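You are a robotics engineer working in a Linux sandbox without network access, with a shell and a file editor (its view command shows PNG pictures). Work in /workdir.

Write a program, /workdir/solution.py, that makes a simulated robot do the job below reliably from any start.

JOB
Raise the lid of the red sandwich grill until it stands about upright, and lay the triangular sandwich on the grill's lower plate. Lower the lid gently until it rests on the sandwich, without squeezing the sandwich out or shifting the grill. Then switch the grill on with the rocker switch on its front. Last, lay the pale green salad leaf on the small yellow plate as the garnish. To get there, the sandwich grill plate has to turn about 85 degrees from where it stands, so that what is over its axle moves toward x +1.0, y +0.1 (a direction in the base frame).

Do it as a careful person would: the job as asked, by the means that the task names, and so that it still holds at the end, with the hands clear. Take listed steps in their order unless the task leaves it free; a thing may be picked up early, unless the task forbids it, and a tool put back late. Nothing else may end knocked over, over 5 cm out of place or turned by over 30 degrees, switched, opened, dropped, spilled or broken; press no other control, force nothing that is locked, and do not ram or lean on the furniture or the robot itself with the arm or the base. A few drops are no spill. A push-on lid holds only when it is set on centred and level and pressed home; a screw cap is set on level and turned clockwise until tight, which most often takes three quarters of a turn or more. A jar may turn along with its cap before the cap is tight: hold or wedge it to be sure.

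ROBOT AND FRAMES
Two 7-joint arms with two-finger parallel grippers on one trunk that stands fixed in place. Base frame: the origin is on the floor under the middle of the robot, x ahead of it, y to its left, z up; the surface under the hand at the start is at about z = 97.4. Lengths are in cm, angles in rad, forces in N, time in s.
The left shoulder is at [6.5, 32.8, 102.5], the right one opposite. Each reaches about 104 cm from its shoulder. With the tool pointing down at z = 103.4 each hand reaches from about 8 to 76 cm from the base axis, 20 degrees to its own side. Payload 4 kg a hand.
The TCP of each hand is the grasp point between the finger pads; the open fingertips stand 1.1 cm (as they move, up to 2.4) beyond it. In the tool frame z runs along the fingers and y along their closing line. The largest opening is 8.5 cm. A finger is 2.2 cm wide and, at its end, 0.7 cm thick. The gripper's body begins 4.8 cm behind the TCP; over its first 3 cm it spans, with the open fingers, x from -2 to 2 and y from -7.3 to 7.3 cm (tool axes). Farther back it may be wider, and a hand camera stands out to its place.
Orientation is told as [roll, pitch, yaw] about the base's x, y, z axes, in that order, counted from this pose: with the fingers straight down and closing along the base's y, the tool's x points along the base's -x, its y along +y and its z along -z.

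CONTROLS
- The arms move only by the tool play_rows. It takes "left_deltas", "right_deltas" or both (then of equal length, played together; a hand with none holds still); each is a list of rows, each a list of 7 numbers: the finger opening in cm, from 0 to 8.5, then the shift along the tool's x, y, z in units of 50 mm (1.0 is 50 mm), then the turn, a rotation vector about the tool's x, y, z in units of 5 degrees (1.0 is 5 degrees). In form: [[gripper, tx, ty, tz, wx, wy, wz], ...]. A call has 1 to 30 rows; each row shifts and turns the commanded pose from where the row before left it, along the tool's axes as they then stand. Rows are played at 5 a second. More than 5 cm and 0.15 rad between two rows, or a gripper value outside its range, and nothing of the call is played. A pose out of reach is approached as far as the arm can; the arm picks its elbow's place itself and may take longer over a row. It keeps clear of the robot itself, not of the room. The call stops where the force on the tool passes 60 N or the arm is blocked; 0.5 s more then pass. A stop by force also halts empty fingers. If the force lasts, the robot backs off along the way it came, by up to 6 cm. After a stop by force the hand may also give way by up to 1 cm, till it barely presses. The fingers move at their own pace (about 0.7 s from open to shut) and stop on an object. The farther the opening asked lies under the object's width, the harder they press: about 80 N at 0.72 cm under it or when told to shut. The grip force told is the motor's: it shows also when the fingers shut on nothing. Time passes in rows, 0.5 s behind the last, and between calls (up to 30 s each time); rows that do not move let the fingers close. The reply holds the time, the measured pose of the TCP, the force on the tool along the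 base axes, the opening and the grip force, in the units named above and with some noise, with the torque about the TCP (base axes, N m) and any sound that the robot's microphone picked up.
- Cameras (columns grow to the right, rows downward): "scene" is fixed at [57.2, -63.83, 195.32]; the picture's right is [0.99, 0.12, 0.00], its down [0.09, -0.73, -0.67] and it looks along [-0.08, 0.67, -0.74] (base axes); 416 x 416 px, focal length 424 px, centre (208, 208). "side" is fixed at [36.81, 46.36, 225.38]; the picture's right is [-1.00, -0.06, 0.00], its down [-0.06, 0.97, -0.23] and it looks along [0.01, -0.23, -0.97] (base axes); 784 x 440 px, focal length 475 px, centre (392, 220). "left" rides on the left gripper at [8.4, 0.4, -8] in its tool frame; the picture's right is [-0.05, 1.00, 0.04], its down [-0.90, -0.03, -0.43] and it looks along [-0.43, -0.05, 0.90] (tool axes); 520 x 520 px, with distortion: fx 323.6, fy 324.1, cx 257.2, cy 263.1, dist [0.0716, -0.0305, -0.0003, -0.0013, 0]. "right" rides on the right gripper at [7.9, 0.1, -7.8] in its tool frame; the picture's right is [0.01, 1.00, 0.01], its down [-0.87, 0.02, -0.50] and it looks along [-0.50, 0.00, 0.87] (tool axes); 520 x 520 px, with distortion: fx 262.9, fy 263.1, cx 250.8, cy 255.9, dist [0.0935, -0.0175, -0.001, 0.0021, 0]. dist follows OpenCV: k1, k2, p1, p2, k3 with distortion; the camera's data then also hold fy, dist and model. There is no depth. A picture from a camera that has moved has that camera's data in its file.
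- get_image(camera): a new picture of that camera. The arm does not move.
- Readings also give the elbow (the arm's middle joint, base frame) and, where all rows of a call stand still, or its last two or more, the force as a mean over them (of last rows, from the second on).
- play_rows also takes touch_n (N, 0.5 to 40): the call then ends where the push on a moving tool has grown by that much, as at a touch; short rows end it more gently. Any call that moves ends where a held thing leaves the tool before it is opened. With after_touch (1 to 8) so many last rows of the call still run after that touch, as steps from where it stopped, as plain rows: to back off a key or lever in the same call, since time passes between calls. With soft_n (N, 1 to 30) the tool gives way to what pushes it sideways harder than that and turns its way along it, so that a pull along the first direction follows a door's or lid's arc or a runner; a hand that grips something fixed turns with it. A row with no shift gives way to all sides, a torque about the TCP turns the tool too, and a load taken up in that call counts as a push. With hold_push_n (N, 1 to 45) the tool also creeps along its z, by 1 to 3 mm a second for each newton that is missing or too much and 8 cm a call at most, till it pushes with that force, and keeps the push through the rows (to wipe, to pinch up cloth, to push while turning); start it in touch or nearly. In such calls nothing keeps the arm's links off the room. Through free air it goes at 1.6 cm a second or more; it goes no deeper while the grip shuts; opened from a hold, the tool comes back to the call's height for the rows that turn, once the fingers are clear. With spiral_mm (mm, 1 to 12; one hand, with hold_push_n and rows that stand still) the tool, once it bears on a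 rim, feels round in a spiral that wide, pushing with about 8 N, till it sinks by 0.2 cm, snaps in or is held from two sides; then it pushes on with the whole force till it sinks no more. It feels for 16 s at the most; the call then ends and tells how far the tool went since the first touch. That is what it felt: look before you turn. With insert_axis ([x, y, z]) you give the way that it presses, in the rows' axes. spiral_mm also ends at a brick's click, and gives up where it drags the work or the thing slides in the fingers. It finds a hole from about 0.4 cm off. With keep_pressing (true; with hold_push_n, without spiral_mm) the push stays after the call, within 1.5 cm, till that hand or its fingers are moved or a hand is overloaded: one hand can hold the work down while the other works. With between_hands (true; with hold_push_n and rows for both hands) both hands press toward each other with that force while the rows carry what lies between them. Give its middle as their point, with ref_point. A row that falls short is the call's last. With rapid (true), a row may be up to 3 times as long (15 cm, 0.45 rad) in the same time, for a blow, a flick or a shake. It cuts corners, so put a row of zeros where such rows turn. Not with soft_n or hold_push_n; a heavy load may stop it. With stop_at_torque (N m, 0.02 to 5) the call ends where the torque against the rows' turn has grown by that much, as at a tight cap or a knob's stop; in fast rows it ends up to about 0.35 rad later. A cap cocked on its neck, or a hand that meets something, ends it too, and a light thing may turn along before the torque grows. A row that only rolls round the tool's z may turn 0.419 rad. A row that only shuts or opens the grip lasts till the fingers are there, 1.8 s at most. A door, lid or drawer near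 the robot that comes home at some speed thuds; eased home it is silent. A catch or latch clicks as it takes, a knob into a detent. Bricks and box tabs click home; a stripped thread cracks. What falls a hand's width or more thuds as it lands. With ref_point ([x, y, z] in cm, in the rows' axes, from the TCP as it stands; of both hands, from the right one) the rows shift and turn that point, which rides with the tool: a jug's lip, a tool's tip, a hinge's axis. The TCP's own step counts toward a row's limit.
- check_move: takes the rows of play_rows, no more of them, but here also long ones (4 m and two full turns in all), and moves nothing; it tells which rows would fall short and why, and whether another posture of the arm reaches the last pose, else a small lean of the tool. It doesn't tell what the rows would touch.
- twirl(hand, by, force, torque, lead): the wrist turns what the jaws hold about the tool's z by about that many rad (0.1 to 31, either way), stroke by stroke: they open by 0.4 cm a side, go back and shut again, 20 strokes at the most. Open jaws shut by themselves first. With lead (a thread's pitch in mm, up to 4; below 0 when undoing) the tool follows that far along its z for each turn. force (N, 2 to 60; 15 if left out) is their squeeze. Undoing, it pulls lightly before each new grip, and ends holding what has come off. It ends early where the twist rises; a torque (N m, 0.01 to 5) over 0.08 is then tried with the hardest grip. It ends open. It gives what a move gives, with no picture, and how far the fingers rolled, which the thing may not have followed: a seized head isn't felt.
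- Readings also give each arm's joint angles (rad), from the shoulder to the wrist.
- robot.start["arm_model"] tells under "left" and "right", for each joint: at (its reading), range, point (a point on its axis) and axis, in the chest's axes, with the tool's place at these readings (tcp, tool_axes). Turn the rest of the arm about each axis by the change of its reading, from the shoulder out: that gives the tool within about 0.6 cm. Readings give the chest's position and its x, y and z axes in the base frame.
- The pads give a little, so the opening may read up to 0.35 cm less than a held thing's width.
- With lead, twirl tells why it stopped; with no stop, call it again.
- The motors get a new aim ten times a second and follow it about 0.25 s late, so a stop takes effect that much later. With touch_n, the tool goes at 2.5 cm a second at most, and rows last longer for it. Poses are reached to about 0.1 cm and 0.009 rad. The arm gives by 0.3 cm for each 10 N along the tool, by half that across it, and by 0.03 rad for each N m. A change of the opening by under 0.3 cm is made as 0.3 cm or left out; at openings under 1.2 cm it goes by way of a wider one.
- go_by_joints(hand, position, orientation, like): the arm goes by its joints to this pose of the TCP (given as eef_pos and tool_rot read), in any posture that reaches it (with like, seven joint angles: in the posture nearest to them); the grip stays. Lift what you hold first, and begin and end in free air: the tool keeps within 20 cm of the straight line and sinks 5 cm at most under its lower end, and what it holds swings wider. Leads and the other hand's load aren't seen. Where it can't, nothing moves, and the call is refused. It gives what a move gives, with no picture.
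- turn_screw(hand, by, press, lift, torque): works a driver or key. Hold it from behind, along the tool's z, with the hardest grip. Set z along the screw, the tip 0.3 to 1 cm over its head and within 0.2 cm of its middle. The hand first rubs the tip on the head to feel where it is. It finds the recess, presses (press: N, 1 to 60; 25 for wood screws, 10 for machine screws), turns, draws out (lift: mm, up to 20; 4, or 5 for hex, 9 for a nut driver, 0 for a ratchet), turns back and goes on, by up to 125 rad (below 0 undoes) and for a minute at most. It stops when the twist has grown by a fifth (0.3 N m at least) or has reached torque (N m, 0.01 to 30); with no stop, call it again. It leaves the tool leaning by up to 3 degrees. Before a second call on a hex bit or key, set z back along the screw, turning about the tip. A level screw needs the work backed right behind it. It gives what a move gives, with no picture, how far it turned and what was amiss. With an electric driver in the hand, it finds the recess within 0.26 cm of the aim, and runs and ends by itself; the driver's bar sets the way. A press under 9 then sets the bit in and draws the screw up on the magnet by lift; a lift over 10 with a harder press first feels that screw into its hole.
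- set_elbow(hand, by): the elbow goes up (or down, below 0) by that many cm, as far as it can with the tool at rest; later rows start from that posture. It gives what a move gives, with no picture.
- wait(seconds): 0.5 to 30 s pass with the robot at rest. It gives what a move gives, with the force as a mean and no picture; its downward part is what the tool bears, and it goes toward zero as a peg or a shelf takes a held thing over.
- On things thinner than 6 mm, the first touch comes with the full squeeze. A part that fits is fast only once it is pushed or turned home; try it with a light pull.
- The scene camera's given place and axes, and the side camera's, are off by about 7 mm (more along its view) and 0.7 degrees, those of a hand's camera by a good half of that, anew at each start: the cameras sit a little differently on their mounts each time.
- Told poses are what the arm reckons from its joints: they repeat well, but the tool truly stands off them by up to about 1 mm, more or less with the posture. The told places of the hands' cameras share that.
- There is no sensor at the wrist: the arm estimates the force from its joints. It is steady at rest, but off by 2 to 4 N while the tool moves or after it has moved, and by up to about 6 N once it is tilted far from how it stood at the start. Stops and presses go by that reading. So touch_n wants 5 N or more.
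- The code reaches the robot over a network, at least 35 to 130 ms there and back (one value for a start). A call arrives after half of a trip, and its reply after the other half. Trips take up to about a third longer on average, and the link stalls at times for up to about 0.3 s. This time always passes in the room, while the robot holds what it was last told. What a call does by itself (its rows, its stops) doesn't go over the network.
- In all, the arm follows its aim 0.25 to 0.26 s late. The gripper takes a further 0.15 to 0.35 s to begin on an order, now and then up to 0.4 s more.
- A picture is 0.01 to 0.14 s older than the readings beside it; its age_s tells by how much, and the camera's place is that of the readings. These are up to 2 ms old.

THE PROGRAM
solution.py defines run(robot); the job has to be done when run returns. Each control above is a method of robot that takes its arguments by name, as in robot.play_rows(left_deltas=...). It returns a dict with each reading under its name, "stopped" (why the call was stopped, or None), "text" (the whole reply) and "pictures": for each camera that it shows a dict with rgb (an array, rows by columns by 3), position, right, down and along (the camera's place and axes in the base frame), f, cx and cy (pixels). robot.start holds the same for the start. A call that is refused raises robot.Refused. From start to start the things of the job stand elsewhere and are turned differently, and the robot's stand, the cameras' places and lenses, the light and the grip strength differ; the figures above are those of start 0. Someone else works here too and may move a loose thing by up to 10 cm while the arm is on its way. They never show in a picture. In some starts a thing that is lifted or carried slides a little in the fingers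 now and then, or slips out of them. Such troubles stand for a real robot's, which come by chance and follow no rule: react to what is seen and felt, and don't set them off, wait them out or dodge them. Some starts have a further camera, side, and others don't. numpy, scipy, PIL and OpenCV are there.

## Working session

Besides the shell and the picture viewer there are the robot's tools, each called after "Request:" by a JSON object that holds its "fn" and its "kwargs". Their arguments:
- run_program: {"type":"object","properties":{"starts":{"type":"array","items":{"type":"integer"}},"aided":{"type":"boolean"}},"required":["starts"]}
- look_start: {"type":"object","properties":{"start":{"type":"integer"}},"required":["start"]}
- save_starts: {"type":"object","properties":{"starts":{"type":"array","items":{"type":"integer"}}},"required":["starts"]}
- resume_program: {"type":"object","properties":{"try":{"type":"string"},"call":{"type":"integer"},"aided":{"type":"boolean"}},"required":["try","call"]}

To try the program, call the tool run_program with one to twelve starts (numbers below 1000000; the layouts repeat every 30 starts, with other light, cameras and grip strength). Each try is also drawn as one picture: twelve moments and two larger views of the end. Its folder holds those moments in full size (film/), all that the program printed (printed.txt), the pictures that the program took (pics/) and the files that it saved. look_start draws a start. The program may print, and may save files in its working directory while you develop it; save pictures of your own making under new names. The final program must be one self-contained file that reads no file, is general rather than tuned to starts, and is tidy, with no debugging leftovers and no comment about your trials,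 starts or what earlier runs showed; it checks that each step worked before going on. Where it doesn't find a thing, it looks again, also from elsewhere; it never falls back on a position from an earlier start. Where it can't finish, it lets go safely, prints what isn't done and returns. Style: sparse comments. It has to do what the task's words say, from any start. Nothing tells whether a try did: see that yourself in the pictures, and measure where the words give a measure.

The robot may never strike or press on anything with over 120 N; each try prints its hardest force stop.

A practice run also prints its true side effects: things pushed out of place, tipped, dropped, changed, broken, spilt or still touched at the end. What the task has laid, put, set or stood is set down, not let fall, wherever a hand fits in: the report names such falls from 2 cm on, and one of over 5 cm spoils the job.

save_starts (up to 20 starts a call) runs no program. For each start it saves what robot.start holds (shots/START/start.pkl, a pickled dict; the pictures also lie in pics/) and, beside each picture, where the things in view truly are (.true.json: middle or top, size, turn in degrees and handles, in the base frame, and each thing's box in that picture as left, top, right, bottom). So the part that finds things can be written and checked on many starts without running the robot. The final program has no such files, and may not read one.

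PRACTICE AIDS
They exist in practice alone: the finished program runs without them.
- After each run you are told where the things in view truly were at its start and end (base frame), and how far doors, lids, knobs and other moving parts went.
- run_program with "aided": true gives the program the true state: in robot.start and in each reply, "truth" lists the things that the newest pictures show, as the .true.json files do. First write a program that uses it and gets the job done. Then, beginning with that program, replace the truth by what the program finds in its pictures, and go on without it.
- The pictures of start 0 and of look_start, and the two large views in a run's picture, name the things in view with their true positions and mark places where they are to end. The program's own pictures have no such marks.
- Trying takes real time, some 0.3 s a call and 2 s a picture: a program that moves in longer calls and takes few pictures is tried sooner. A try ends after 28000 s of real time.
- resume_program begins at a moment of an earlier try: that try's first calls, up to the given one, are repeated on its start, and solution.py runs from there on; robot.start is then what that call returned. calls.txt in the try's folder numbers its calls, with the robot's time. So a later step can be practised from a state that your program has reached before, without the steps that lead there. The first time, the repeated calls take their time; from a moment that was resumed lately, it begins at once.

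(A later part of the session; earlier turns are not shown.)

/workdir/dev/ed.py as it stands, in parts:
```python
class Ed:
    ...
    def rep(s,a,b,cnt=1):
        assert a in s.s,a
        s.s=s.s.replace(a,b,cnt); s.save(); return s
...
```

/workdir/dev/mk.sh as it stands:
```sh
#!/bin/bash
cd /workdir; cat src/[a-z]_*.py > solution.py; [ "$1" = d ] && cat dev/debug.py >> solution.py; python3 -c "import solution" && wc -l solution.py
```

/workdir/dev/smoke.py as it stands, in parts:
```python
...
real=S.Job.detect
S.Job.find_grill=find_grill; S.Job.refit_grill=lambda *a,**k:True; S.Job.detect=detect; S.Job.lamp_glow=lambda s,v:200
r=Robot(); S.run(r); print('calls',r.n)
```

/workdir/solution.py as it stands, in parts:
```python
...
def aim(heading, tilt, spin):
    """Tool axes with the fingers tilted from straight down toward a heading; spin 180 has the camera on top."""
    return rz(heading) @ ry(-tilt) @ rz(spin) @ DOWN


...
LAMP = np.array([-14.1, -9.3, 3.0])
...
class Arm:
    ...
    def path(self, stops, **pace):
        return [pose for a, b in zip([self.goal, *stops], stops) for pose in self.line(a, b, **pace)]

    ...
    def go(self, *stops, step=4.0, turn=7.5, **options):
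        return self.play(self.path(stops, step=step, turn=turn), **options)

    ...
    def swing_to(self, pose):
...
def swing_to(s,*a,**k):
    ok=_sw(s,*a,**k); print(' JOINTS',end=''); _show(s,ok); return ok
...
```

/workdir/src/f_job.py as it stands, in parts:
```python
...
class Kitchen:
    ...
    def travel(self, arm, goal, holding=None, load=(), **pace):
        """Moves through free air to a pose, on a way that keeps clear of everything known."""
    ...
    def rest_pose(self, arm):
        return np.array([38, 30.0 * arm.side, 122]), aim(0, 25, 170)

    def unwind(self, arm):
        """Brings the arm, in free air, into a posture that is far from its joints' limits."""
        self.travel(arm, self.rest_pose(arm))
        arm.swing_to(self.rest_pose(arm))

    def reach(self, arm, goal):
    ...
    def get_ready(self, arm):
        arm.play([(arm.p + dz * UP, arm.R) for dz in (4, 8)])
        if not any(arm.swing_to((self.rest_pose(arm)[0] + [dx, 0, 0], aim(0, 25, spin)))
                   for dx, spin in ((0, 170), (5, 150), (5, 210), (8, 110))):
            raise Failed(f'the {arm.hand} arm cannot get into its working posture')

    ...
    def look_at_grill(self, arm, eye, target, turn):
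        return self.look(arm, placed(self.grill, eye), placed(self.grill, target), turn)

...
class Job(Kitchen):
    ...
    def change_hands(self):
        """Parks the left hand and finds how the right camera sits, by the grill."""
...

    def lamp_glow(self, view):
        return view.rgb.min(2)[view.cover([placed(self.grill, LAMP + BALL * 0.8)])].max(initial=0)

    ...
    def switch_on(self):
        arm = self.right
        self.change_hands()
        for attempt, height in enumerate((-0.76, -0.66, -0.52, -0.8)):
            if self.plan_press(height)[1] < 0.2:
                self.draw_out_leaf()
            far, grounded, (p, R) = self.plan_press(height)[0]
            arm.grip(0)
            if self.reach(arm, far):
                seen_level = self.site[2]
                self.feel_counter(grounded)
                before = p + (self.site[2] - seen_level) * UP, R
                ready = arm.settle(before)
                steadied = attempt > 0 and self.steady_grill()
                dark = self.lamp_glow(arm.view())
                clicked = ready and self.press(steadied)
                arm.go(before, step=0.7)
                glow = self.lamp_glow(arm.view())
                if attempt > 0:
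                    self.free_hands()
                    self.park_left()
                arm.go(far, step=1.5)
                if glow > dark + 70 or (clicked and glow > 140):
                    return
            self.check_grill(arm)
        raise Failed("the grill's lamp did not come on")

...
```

```bash
cd /workdir; cat dev/debug.py; cat dev/sm.py; grep -n "" runs/024_start42/dbg.txt | sed -n '120,165p' | cut -c1-260
```

```text
# ======== debugging wrapper
import pickle, functools, time, traceback, sys
np.set_printoptions(precision=2,suppress=True,linewidth=250)
LOG=[]; ST={'truth':{}, 't':0}
def _truth(r):
    for t in r.get('truth') or []: ST['truth'][t['name']]=t
SHORTN={'sandwich grill plate':'lid','sandwich grill':'gr','sandwich':'sw','endive leaf':'lf','used plate':'pl','sandwich grill switch':'rk'}
def _tr():
    o=[]; P=ST.setdefault('printed',{})
    for n,t in ST['truth'].items():
        if 'centre' not in t: continue
        v=np.array([t['now']/3]) if 'now' in t else np.r_[t['centre'],(t.get('tilt') or 0)/20]
        if n not in P: P[n]=v
        if np.abs(v-P[n]).max()>(0.15 if n in SHORTN else 0.45):
            P[n]=v; o.append(f"@{SHORTN.get(n,n)}{t['now'] if 'now' in t else t['centre']}{'' if 'now' in t else (t.get('yaw'),t.get('tilt'))}".replace(' ',''))
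    return o
_read=Arm.read
def read(s,r):
    _read(s,r); _truth(r); ST['t']=r['time']
Arm.read=read
def _who():
    return '<'.join(f.name for f in traceback.extract_stack()[::-1] if f.name not in('w','_who','play','go','<genexpr>','view','fo','swing_to','_show','run','<module>','reach','settle'))[:26]
def _show(s,ok):
    ex=[l[:230] for l in s.text.split('\n') if not l.startswith(('left_','right_','chest','time')) and 'joints allow' not in l]
    ch=_tr()
    if any(w in _who() for w in ('swing','let_down','take_bar')) and 'sandwich grill plate' in ST['truth']:
        t=ST['truth']['sandwich grill plate']; d=np.array(t['handles'][0])-s.p; a=np.array(t['axis']); d=(d-a*(d@a))@s.R; ch.append('bar%.1f,%.1f'%(d[1],d[2]))
    if _who().startswith('press') and 'sandwich grill switch' in ST['truth']:
        t=ST['truth']['sandwich grill switch']; u=ST['job'].inward; c=SHUT_TIPS@s.R.T; d=s.p+c[(c@(u+0.2*UP)).argmax()]-t['pivot']; ch.append('rock%.2f,%.2f,%.2f'%(d@u,d@np.cross(UP,u),d[2]))
    print(f" {ST['t']:.0f} {s.hand[0]} {_who()}",'' if ok else 'SHORT',s.p,'e',s.p-s.goal[0],f'w{s.width}/{s.squeeze} F',s.force,'q',s.joints.round(1),*ex,*ch)
_play=Arm.play
def play(s,*a,**k):
    ok=_play(s,*a,**k); _show(s,ok); return ok
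Arm.play=play
_sw=Arm.swing_to
def swing_to(s,*a,**k):
    ok=_sw(s,*a,**k); print(' JOINTS',end=''); _show(s,ok); return ok
Arm.swing_to=swing_to
def view(s):
    r=s.robot.get_image(camera=s.hand); _truth(r); J=ST['job']
    LOG.append(dict(who=_who(),pic=r['pictures'][s.hand],p=s.p,R=s.R,w=s.width,mount=s.mount.copy(),hand=s.hand,truth=dict(ST['truth']),grill=J.grill,site=J.site,things=dict(J.things)))
    ch=_tr()
    print('  VIEW',len(LOG)-1,_who(),*ch)
    return View(r['pictures'][s.hand],s.p,s.R,s.width,s.mount)
Arm.view=view
_fo=fit_outline
def fo(views,*a,**k):
    r=_fo(views,*a,**k)
    if r[1]>0.6 or 'spot' not in _who(): print('   fit',_who()[:12],r[0],'k%.3f m%.2f v%.2f'%(r[0][4],r[1],r[2]),views[0].mount*[1,1,1,57,57,57] if len(views)>1 else '')
    return r
fit_outline=fo
def _wrap(name,show=lambda r:r):
    f=getattr(Job,name)
    def w(s,*a,**k):
        ST['job']=s; r=f(s,*a,**k); print('*',name,*[x.name for x in a if isinstance(x,Kind)],show(r)); return r
    setattr(Job,name,w)
def _ori(R): return 'tilt%.0f head%.0f tw%.0f'%(np.degrees(np.arccos(-R[2,2])),bearing(R[:,2]),bearing((between(R[:,2],-UP)@R@DOWN)[:,0])%360)
for n in ['get_ready','find_grill','raise_lid','load_sandwich','lower_lid','switch_on','garnish','choose_hold','detect','holds','lamp_glow','swing','take_bar','press','steady_grill','draw_out_leaf']:
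    if hasattr(Job,n): _wrap(n)
_wrap('plan_grip',lambda r:(r[0][0],_ori(r[0][1]),round(r[2],1))); _wrap('plan_press',lambda r:(r[0][2][0],_ori(r[0][1][1]),round(r[1],1)))
_run=run
import builtins
_OUT=[]
def print(*a,**k):
    if not _OUT: _OUT.append(open('dbg.txt','w'))
    builtins.print(*a,**k,file=_OUT[0],flush=True)
    if a and str(a[0]).startswith('Stopped'): builtins.print(*a)
def run(robot):
    try: _run(robot)
    except Exception: print(traceback.format_exc()); builtins.print(traceback.format_exc()[-600:])
    pickle.dump(LOG,open('log.pkl','wb'))
import sys,glob,re,numpy as np
sys.path.insert(0,'/workdir/dev'); import common
for d in sorted(glob.glob(f'/workdir/runs/{sys.argv[1]}*')):
    L=open(d+'/dbg.txt').read().split('\n'); s=int(d.split('start')[-1]); o,R,k=common.gframe(s); out=[]
    num=lambda t:np.array(re.findall(r'-?\d+\.?\d*(?:e-?\d+)?',t),float)
    F=[];Q=[];B=[];pf=0
    for l in L:
        l=re.sub(' +',' ',l)
        if 'fit find_grill' in l: v=num(l); g=f"g{(v[:3]-o).round(2)} yaw{v[3]-np.degrees(np.arctan2(R[1,0],R[0,0])):.1f} k{100*(v[6]-k):.1f} m{v[7]}"
        if l.startswith('* find_grill'): out.append(g)
        m=re.search(r'F \[(.*?)\] q \[(.*?)\]',l)
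        if m:
            f=num(m[1]); F.append((np.linalg.norm(f),l.split()[0]+':'+l.split()[2][:10])); Q.append(num(m[2]))
        if '@' in l:
            w=l.split(); who=w[2] if w[0]!='JOINTS' else w[3]
            for x in w:
                if x[0]=='@':
                    exp={'@lid':('swing','let_down','take_bar','leave_bar'),'@sw[':('let_down','pick','carry','set_down','put_back','open_hand'),'@lf[':('draw_out','pick','carry','set_down','put_back','open_hand'),'@rk':('press','switch')}
                    if not (x.startswith('@lf') and (w[0]=='JOINTS' or w[0]=='VIEW' or float(w[0])<45)) and not any(x.startswith(k) and any(e in who for e in v) for k,v in exp.items()): out.append(f'<{w[0]}:{who[:18]}{x}>')
        m=re.search(r' bar(\S+),(\S+)$',l)
        if m and (' l swing<' in l or ' l let_down<' in l): B.append(float(m[2]))
        if l.startswith(('* raise_lid','* lower_lid')) and B: out.append(f'bar{B[0]}[{min(B)},{max(B)}]'); B=[]
        if ' r press<' in l: pf=max(pf,np.linalg.norm(f[:2]))
        if l.startswith('* press'): out.append(f'P{l.split()[-1][0]}{pf:.0f}'); pf=0
        if ('SHORT' in l and 'feel_counter' not in l) or ('heard' in l and 'switch_on' not in l): out.append('\n   !'+' '.join(l.split()[:4])+' '+l.split('] ',4)[-1][:130].replace('; the commanded pose is now the measured one','')+'\n   ')
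        elif 'JOINTS' in l and 'get_ready' not in l: out.append('J')
        elif l.startswith('* choose_hold'): out.append('H'+','.join(str(int(x)) for x in num(l)))
        elif l.startswith(('* plan_grip','* plan_press')) and not out[-1].startswith('pr:'): out.append(l.split()[2][:2].replace('(a','pr')+':'+l.split("'")[1].replace('tilt','t').replace(' head','h').replace(' tw','w'))
        elif l.startswith('* detect') and 'None' in l: out.append('no-'+l.split()[2][:2])
        elif l.startswith('* holds') and 'False' in l: out.append('NOTHELD')
        elif l.startswith('* draw_out'): out.append('DRAW')
        elif l.startswith('* steady'): out.append('BRACE')
        elif l.startswith('* take_bar False'): out.append('NOBAR')
        elif l.startswith('* lamp'): out.append('L'+l.split()[-1][:-2])
        elif l.startswith('* swing') and num(l)[0]>60: out.append('top%.0f'%num(l)[0])
        elif 'grip<pick<load' in l and 'w8.5' not in l: out.append(re.search(r'w[\d.]+/[\d.]+',l)[0])
        elif l.startswith(('Stopped','Traceback')): out.append('\n   '+l)
    F.sort(reverse=True); Q=np.array(Q[4:])
    print(d.split('/')[-1],*out,'\n    F',[f'{a:.0f}@{b}' for a,b in F[:3]],'qmax',abs(Q).max(0),'q6min',Q[:,5].min())
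120:   fit change_hands [66.73 18.99 88.5   3.48  0.91 11.5 ] k0.910 m0.77 v0.28 [ 0.06 -0.16 -0.64  0.14 -0.06 -0.06]
121:   fit spot<detect< [ 42.41 -17.75  88.5    0.04   0.89] k0.888 m1.00 v0.42 
122:* detect plate [ 42.41 -17.75  88.5    0.04   0.89]
123:   fit spot<detect< [ 39.89  16.14  88.5  164.62   0.89] k0.889 m0.99 v1.00 
124:   fit spot<detect< [ 39.91  16.19  88.5  344.51   0.89] k0.891 m0.77 v1.00 
125:   fit spot<detect< [ 39.91  16.2   88.5  164.39   0.89] k0.886 m0.96 v1.00 
126:   fit spot<detect< [ 39.89  16.14  88.5  524.59   0.89] k0.889 m0.99 v1.00 
127:   fit spot<detect< [ 39.92  16.23  88.5  704.46   0.89] k0.890 m0.78 v1.00 
128:* detect leaf [ 39.89  16.14  88.5  164.62   0.89]
129:* plan_press (array([51.24,  6.31, 91.54]), 'tilt55 head54 tw194', np.float64(8.8))
130:* plan_press (array([51.24,  6.31, 91.54]), 'tilt55 head54 tw194', np.float64(8.8))
131: 165 r grip<switch_on<_run_code<_  [ 40.23  -2.12 109.59] e [ 0.08 -0.01 -0.02] w0.0/73.1 F [0.7 2.6 1. ] q [-0.5 -0.1 -1.3  2.   0.2  0.6 -0.4]
132: 169 r travel<switch_on<_run_code  [48.24  4.22 94.31] e [-0.05 -0.01  0.05] w0.0/72.0 F [-1.7  0.8  0.8] q [ 0.9  0.5  0.5  2.3  0.8 -0.7 -1.3]
133: 171 r feel_counter<switch_on<_ru  [51.27  6.31 91.55] e [ 0.03  0.   -0.01] w0.0/72.8 F [-0.2  1.5  0.2] q [ 0.9  0.6  0.4  2.2  0.8 -0.7 -1.3]
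134: 175 r feel_counter<switch_on<_ru SHORT [51.16  6.36 90.63] e [0. 0. 0.] w0.0/72.5 F [0.6 1.1 2.6] q [ 0.9  0.6  0.5  2.2  0.8 -0.8 -1.3] stopped in row 17 (right hand): the force on the tool changed by as much as was asked; the commanded pose now lies on 
135: 176 r switch_on<_run_code<_run_m  [51.26  6.24 91.45] e [ 0.02 -0.07  0.04] w0.0/72.8 F [-1.8  0.9  1.5] q [ 0.9  0.6  0.5  2.2  0.8 -0.7 -1.3]
136:  VIEW 15 switch_on<_run_code<_run_m
137:* lamp_glow 59.0
138: 177 r press<switch_on<_run_code<  [51.38  6.25 91.45] e [ 0.02 -0.07  0.04] w0.0/72.4 F [-0.3  1.4  0.9] q [ 0.9  0.6  0.4  2.2  0.8 -0.7 -1.3] rock-0.79,-0.07,-0.55
139: 178 r press<switch_on<_run_code<  [51.45  6.26 91.42] e [-0.03 -0.09  0.02] w0.0/72.7 F [-1.6  0.6  0.9] q [ 0.9  0.6  0.4  2.2  0.8 -0.7 -1.3] rock-0.71,-0.07,-0.58
140: 178 r press<switch_on<_run_code<  [51.59  6.28 91.43] e [-0.01 -0.1   0.03] w0.0/72.2 F [-0.2  0.1  0.8] q [ 0.9  0.6  0.4  2.2  0.8 -0.7 -1.3] rock-0.57,-0.06,-0.57
141: 180 r press<switch_on<_run_code<  [51.69  6.36 91.29] e [-0.03 -0.05 -0.1 ] w0.0/72.6 F [-1.7  1.2  1.1] q [ 0.9  0.6  0.4  2.1  0.8 -0.7 -1.3] @rk-6.5 rock-0.48,0.02,-0.73
142: 180 r press<switch_on<_run_code<  [51.73  6.37 91.42] e [-0.11 -0.04 -0.02] w0.0/72.7 F [-2.3  1.5  0.5] q [ 0.9  0.6  0.4  2.1  0.8 -0.7 -1.3] rock-0.44,0.02,-0.61
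143: 181 r press<switch_on<_run_code<  [51.9   6.38 91.42] e [-0.06 -0.02 -0.01] w0.0/72.6 F [-2.3  1.3 -1. ] q [ 0.9  0.6  0.4  2.1  0.8 -0.7 -1.3] heard: click @rk7.0 rock-0.27,0.03,-0.61
144:* press True
145: 182 r switch_on<_run_code<_run_m  [51.26  6.24 91.4 ] e [ 0.02 -0.07 -0.01] w0.0/72.2 F [-0.1  0.   0.9] q [ 0.9  0.6  0.4  2.2  0.8 -0.7 -1.3]
146:  VIEW 16 switch_on<_run_code<_run_m
147:* lamp_glow 253.0
148: 184 r switch_on<_run_code<_run_m  [48.27  4.22 94.26] e [-0.02 -0.01 -0.  ] w0.0/72.0 F [-0.5  2.9 -1.3] q [ 0.9  0.5  0.4  2.2  0.8 -0.7 -1.3]
149:* switch_on None
150: 188 r travel<garnish<_run_code<_  [ 39.81  -1.12 106.63] e [ 0.07 -0.08  0.07] w0.0/73.4 F [0.  0.9 1. ] q [ 1.9  0.6  1.7  1.7  2.5 -1.2 -3.1]
151: 191 r travel<unwind<freshen<garn  [ 38.12 -29.96 122.01] e [0.12 0.04 0.01] w0.0/72.6 F [0.6 1.2 0.1] q [ 1.8  0.5  2.6  1.6  2.6 -1.6 -2.7]
152: JOINTS 191 r unwind<freshen<garnish<_ru SHORT [ 38.12 -29.96 122.01] e [0.12 0.04 0.01] w0.0/72.6 F [0.6 1.2 0.1] q [ 1.8  0.5  2.6  1.6  2.6 -1.6 -2.7]
153: 192 r grip<garnish<_run_code<_ru  [ 38.11 -29.91 122.02] e [0.11 0.09 0.02] w5.04/0.6 F [0.4 2.1 0.2] q [ 1.8  0.5  2.6  1.6  2.6 -1.6 -2.7]
154: 194 r travel<look<find<garnish<_  [ 36.49 -20.21 110.14] e [-0.02 -0.05 -0.02] w5.04/0.0 F [ 0.3 -0.8  0.1] q [ 2.2  0.7  2.6  2.1  2.4 -1.2 -2.1]
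155:  VIEW 17 look<find<garnish<_run_cod
156:   fit spot<detect< [ 42.43 -17.85  88.37   0.29   0.89] k0.889 m1.00 v0.89 
157:   fit spot<detect< [ 42.43 -17.85  88.37   0.37   0.89] k0.889 m1.00 v0.89 
158:* detect plate [ 42.43 -17.85  88.37   0.29   0.89]
159: 195 r travel<look<find<garnish<_ SHORT [ 36.47 -19.93 110.17] e [0. 0. 0.] w5.04/0.0 F [ 0.6 -0.6  0. ] q [ 2.2  0.7  2.6  2.1  2.4 -1.2 -2.1] stops so far: 1 stopped in row 2 (right hand): the arm was blocked (arm near the robot's body); the commanded po
160: 198 r travel<unwind<look<find<ga  [ 38.   -30.06 122.08] e [ 0.   -0.06  0.08] w5.04/0.0 F [ 1.4  0.  -0.3] q [ 1.8  0.5  2.6  1.6  2.6 -1.6 -2.7] stops so far: 1
161: JOINTS 211 r unwind<look<find<garnish<_  [ 38.01 -29.95 122.01] e [0. 0. 0.] w5.04/0.0 F [-0.3  1.3 -1.3] q [-0.2 -0.3 -0.2  1.6 -0.   1.4 -0.2] stops so far: 1
162: 214 r travel<look<find<garnish<_  [ 35.54  12.73 110.07] e [-0.14  0.08 -0.18] w5.04/0.0 F [0.3 0.6 0.6] q [ 0.5  0.3 -0.8  1.6  0.5  0.9 -0.4] stops so far: 1
163:  VIEW 18 look<find<garnish<_run_cod
164:   fit spot<detect< [ 39.88  16.25  88.37 344.43   0.89] k0.891 m0.82 v1.00 
165:   fit spot<detect< [ 39.89  16.26  88.37 524.22   0.89] k0.893 m1.00 v1.00 
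```

```bash
cd /workdir; grep -n "go_by" runs/024_start42/calls.txt | cut -c1-300; grep -h "JOINTS.*SHORT" runs/*/dbg.txt | cut -c1-220; cat dev/common.py | head -40; sed -n 110,200p src/c_things.py
```

```text
2:2 9.8 s go_by_joints
4:4 19.5 s go_by_joints
104:104 211.3 s go_by_joints
 JOINTS 191 r unwind<freshen<garnish<_ru SHORT [ 38.12 -29.96 122.01] e [0.12 0.04 0.01] w0.0/72.6 F [0.6 1.2 0.1] q [ 1.8  0.5  2.6  1.6  2.6 -1.6 -2.7]
import pickle, json, glob, numpy as np, cv2
def load(s):
    return pickle.load(open(f'/workdir/shots/{s}/start.pkl','rb'))
def truth(s):
    T={}
    for f in glob.glob(f'/workdir/shots/{s}/pics/*.true.json'):
        for t in json.load(open(f))['things']: T[t['name']]=t
    return T
def sheet(imgs,cols,path,scale=1):
    h=max(i.shape[0] for i in imgs); w=max(i.shape[1] for i in imgs)
    rows=(len(imgs)+cols-1)//cols
    S=np.zeros((rows*h,cols*w,3),np.uint8)
    for k,i in enumerate(imgs):
        S[k//cols*h:k//cols*h+i.shape[0],k%cols*w:k%cols*w+i.shape[1]]=i
    if scale!=1: S=cv2.resize(S,None,fx=scale,fy=scale,interpolation=cv2.INTER_AREA if scale<1 else cv2.INTER_CUBIC)
    cv2.imwrite(path,S[:,:,::-1])
import os
def loadpic(png):
    p=json.load(open(png[:-4]+'.json'))
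    for k in ['position','right','down','along','dist']:
        if k in p: p[k]=np.array(p[k],float)
    p['rgb']=cv2.imread(png)[:,:,::-1].copy(); p['name']=os.path.basename(png)[:-4]
    return p
def label(im,t):
    im=im.copy(); cv2.putText(im,str(t),(5,18),0,0.55,(0,255,255),2); return im
np.set_printoptions(precision=2,suppress=True,linewidth=200)
def gframe(s):
    "origin on the counter under the grill's middle, x toward the hinge, scale"
    T=truth(s%30); l=T['sandwich grill plate']
    h=np.array(l['handles'][0]); p=np.array(l['pivot']); d=(p-h)[:2]; k=np.linalg.norm(d)/32.13; d/=np.linalg.norm(d)
    R=np.array([[d[0],-d[1],0],[d[1],d[0],0],[0,0,1]])
    o=p-R@np.array([12.55,0,7.6])*k; o[2]=T['sandwich']['foot_top_z'][0]
    return o,R,k
def proj(p,X):
    X=np.atleast_2d(X)-p['position']; z=X@p['along']; x=X@p['right']/z; y=X@p['down']/z
    if 'dist' in p:
        k1,k2,p1,p2,k3=p['dist']; r=x*x+y*y; g=1+k1*r+k2*r*r+k3*r**3
        x,y=x*g+2*p1*x*y+p2*(r+2*x*x),y*g+p1*(r+2*y*y)+2*p2*x*y
    return np.c_[p['cx']+p['f']*x,p['cy']+p.get('fy',p['f'])*y]
def ray(p,uv):
PLATE = Kind('plate', prism(ring(72) * 9.2, 1.5, 1.7), View.yellowness, 1.7, [0])
SANDWICH_WIDTH, LEAF_WIDTH, PLATE_FLOOR = 7.75, 4.7, 0.75
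CELL = 0.35


def candidates(view, kind, centre, span, size, hidden, allowed):
    """Likely poses of a thing on the level surface round `centre`, best first."""
    axis = np.arange(-span, span + CELL, CELL)
    grid = np.stack(np.meshgrid(axis, axis, [kind.level * size], indexing='ij'), -1)[:, :, 0] + centre
    uv = view.pixels(grid.reshape(-1, 3)).reshape(len(axis), len(axis), 2)
    valid = sample(view.free() & ~hidden, uv) > 0.99
    top = sample(cv2.GaussianBlur(kind.feature(view), (0, 0), 1), uv) * valid
    width = np.ptp(kind.points[:, :2], axis=0).min() * size
    ground = cv2.morphologyEx(np.where(valid, top, 255).astype(np.float32), cv2.MORPH_OPEN,
                              np.ones((int(1.5 * width / CELL) | 1,) * 2, np.uint8))
    signed = (np.clip((top - ground - 35) / 20, -1, 1) * valid).astype(np.float32)
    half = int(np.linalg.norm(kind.points[:, :2], axis=1).max() * size / CELL) + 8
    scores = []
    for turn in kind.turns:
        plan = (kind.points @ rz(turn).T * size)[:, 1::-1] / CELL + half
        body = cv2.fillConvexPoly(np.zeros((2 * half + 1,) * 2, np.uint8), cv2.convexHull(np.round(plan).astype(np.int32)), 1)
        inside, rim = cv2.erode(body, disc(1)), cv2.dilate(body, disc(6)) - cv2.dilate(body, disc(1))
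        kernel = (inside / inside.sum() - rim / rim.sum()).astype(np.float32) / 2
        scores.append(cv2.filter2D(signed, -1, kernel, borderType=cv2.BORDER_CONSTANT))
    best, turns = np.max(scores, 0) * allowed(grid), np.argmax(scores, 0)
    for _ in range(7 if kind is LEAF_ON_PLATE else 4):
        i, j = np.unravel_index(best.argmax(), best.shape)
        if best[i, j] < 0.35:
            return
        yield np.r_[grid[i, j, :2], centre[2], kind.turns[turns[i, j]], size]
        cv2.circle(best, (int(j), int(i)), int(width / CELL), -1, -1)


def green_tipped(view, pose):
    uv = view.pixels(placed(pose, [[x, y, 0.8] for x in (-0.6, 0, 0.6) for y in (3.5, 4.3, 5)]))
    seen = sample(view.free(), uv) > 0.99
    r, g, b = (sample(view.rgb[..., c], uv)[seen].sum() for c in range(3))
    return not seen.any() or (g > 0.72 * r and g >= b)


def spot(view, kind, centre, span, size, screens, allowed, expected):
    """The thing's best pose in one view, among those that `allowed` accepts, or None."""
    def shape(pose):
        return [placed(pose, kind.points)], screens

    guesses = list(candidates(view, kind, centre, span, size, view.cover(screens, 3), allowed))
    if expected is not None and allowed(expected[:3]):
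        guesses.append(np.r_[expected[:2], centre[2], expected[3], size])
    is_leaf = kind.name == LEAF.name
    best, best_score = None, 0.3 if kind is PLATE else 0.5
    for guess, flip in itertools.product(guesses, (0, 180) if is_leaf else (0,)):
        pose, match, visible = fit_outline([view], kind.feature, shape, guess + [0, 0, 0, flip, 0],
                                           [1.5, 1.5, 0.01, 12, 0.05], (14, 7, 4))
        likely = match > kind.match and abs(pose[4] / size - 1) < 0.13 and (not is_leaf or green_tipped(view, pose))
        if likely and match * visible > best_score:
            best, best_score = pose, match * visible
    return best
```

```bash
cd /workdir; python3 - <<'E'
import sys; sys.path.insert(0,'dev')
from ed import Ed
e=Ed('src/f_job.py')
e.rep('''    def unwind(self, arm):
        """Brings the arm, in free air, into a posture that is far from its joints' limits."""
        self.travel(arm, self.rest_pose(arm))
        arm.swing_to(self.rest_pose(arm))
''','''    def ease(self, arm):
        """Swings the arm, in free air, into a posture that is far from its joints' limits."""
        return any(arm.swing_to((self.rest_pose(arm)[0] + [dx, 0, 0], aim(0, 25, spin)))
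                   for dx, spin in ((0, 170), (1, 165), (5, 150), (5, 210), (8, 110)))

    def unwind(self, arm):
        self.travel(arm, self.rest_pose(arm))
        self.ease(arm)
''')
e.rep('''        if not any(arm.swing_to((self.rest_pose(arm)[0] + [dx, 0, 0], aim(0, 25, spin)))
                   for dx, spin in ((0, 170), (5, 150), (5, 210), (8, 110))):
''','''        if not self.ease(arm):
''')
e.rep('''    def lamp_glow(self, view):
        return view''','''    def lamp_glow(self):
        """How white the lamp beside the rocker looks from the front."""
        view = self.look_at_grill(self.right, [-37, -15, 18], LAMP, -30)
        return view''')
e.rep('''        self.change_hands()
        for attempt''','''        self.change_hands()
        dark = self.lamp_glow()
        for attempt''')
e.rep('''                dark = self.lamp_glow(arm.view())
''','')
e.rep('''                glow = self.lamp_glow(arm.view())
''','')
e.rep('''                arm.go(far, step=1.5)
                if glow''','''                arm.go(far, step=1.5)
                glow = self.lamp_glow()
                if glow''')
E
cat dev/ed.py; dev/mk.sh d; python3 dev/smoke.py; grep -n "def switch_on" -A32 solution.py
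```

```text
class Ed:
    def __init__(s,f): s.f='/workdir/'+f; s.s=open(s.f).read()
    def rep(s,a,b,cnt=1):
        assert a in s.s,a
        s.s=s.s.replace(a,b,cnt); s.save(); return s
    def cut(s,start,end,new):
        i=s.s.index(start); j=s.s.index(end,i); s.s=s.s[:i]+new+s.s[j:]; s.save(); return s
    def save(s): open(s.f,'w').write(s.s)
1351 solution.py
Traceback (most recent call last):
  File "/workdir/solution.py", line 1349, in run
    try: _run(robot)
         ~~~~^^^^^^^
  File "/workdir/solution.py", line 1274, in run
    steps[0][1]()
    ~~~~~~~~~~~^^
  File "/workdir/solution.py", line 1335, in w
    ST['job']=s; r=f(s,*a,**k); print('*',name,*[x.name for x in a if isinstance(x,Kind)],show(r)); return r
                   ~^^^^^^^^^^
  File "/workdir/solution.py", line 1178, in switch_on
    dark = self.lamp_glow()
TypeError: <lambda>() missing 1 required positional argument: 'v'

calls 61
1175:    def switch_on(self):
1176-        arm = self.right
1177-        self.change_hands()
1178-        dark = self.lamp_glow()
1179-        for attempt, height in enumerate((-0.76, -0.66, -0.52, -0.8)):
1180-            if self.plan_press(height)[1] < 0.2:
1181-                self.draw_out_leaf()
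1182-            far, grounded, (p, R) = self.plan_press(height)[0]
1183-            arm.grip(0)
1184-            if self.reach(arm, far):
1185-                seen_level = self.site[2]
1186-                self.feel_counter(grounded)
1187-                before = p + (self.site[2] - seen_level) * UP, R
1188-                ready = arm.settle(before)
1189-                steadied = attempt > 0 and self.steady_grill()
1190-                clicked = ready and self.press(steadied)
1191-                arm.go(before, step=0.7)
1192-                if attempt > 0:
1193-                    self.free_hands()
1194-                    self.park_left()
1195-                arm.go(far, step=1.5)
1196-                glow = self.lamp_glow()
1197-                if glow > dark + 70 or (clicked and glow > 140):
1198-                    return
1199-            self.check_grill(arm)
1200-        raise Failed("the grill's lamp did not come on")
1201-
1202-    def draw_out_leaf(self):
1203-        """Sets a fingertip into the leaf's hollow and slides it away from the grill."""
1204-        arm, solids = self.right, self.solids(LEAF)
1205-        leaf = self.find(arm, LEAF)
1206-        options = []
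1207-        for heading, tilt, spin in itertools.product(range(-30, 61, 15), (25, 35, 45, 55), (90, 135, 180)):
```

```bash
cd /workdir; grep -n "lamp" dev/smoke.py; sed -i 's/lamp_glow=lambda s,v/lamp_glow=lambda s/; s/lamp_glow=lambda self,v/lamp_glow=lambda self/' dev/smoke.py; python3 dev/smoke.py
```

```text
28:S.Job.find_grill=find_grill; S.Job.refit_grill=lambda *a,**k:True; S.Job.detect=detect; S.Job.lamp_glow=lambda s,v:200
Stopped: the leaf did not get onto the plate. Not done: laying the leaf on the plate.
calls 168
```

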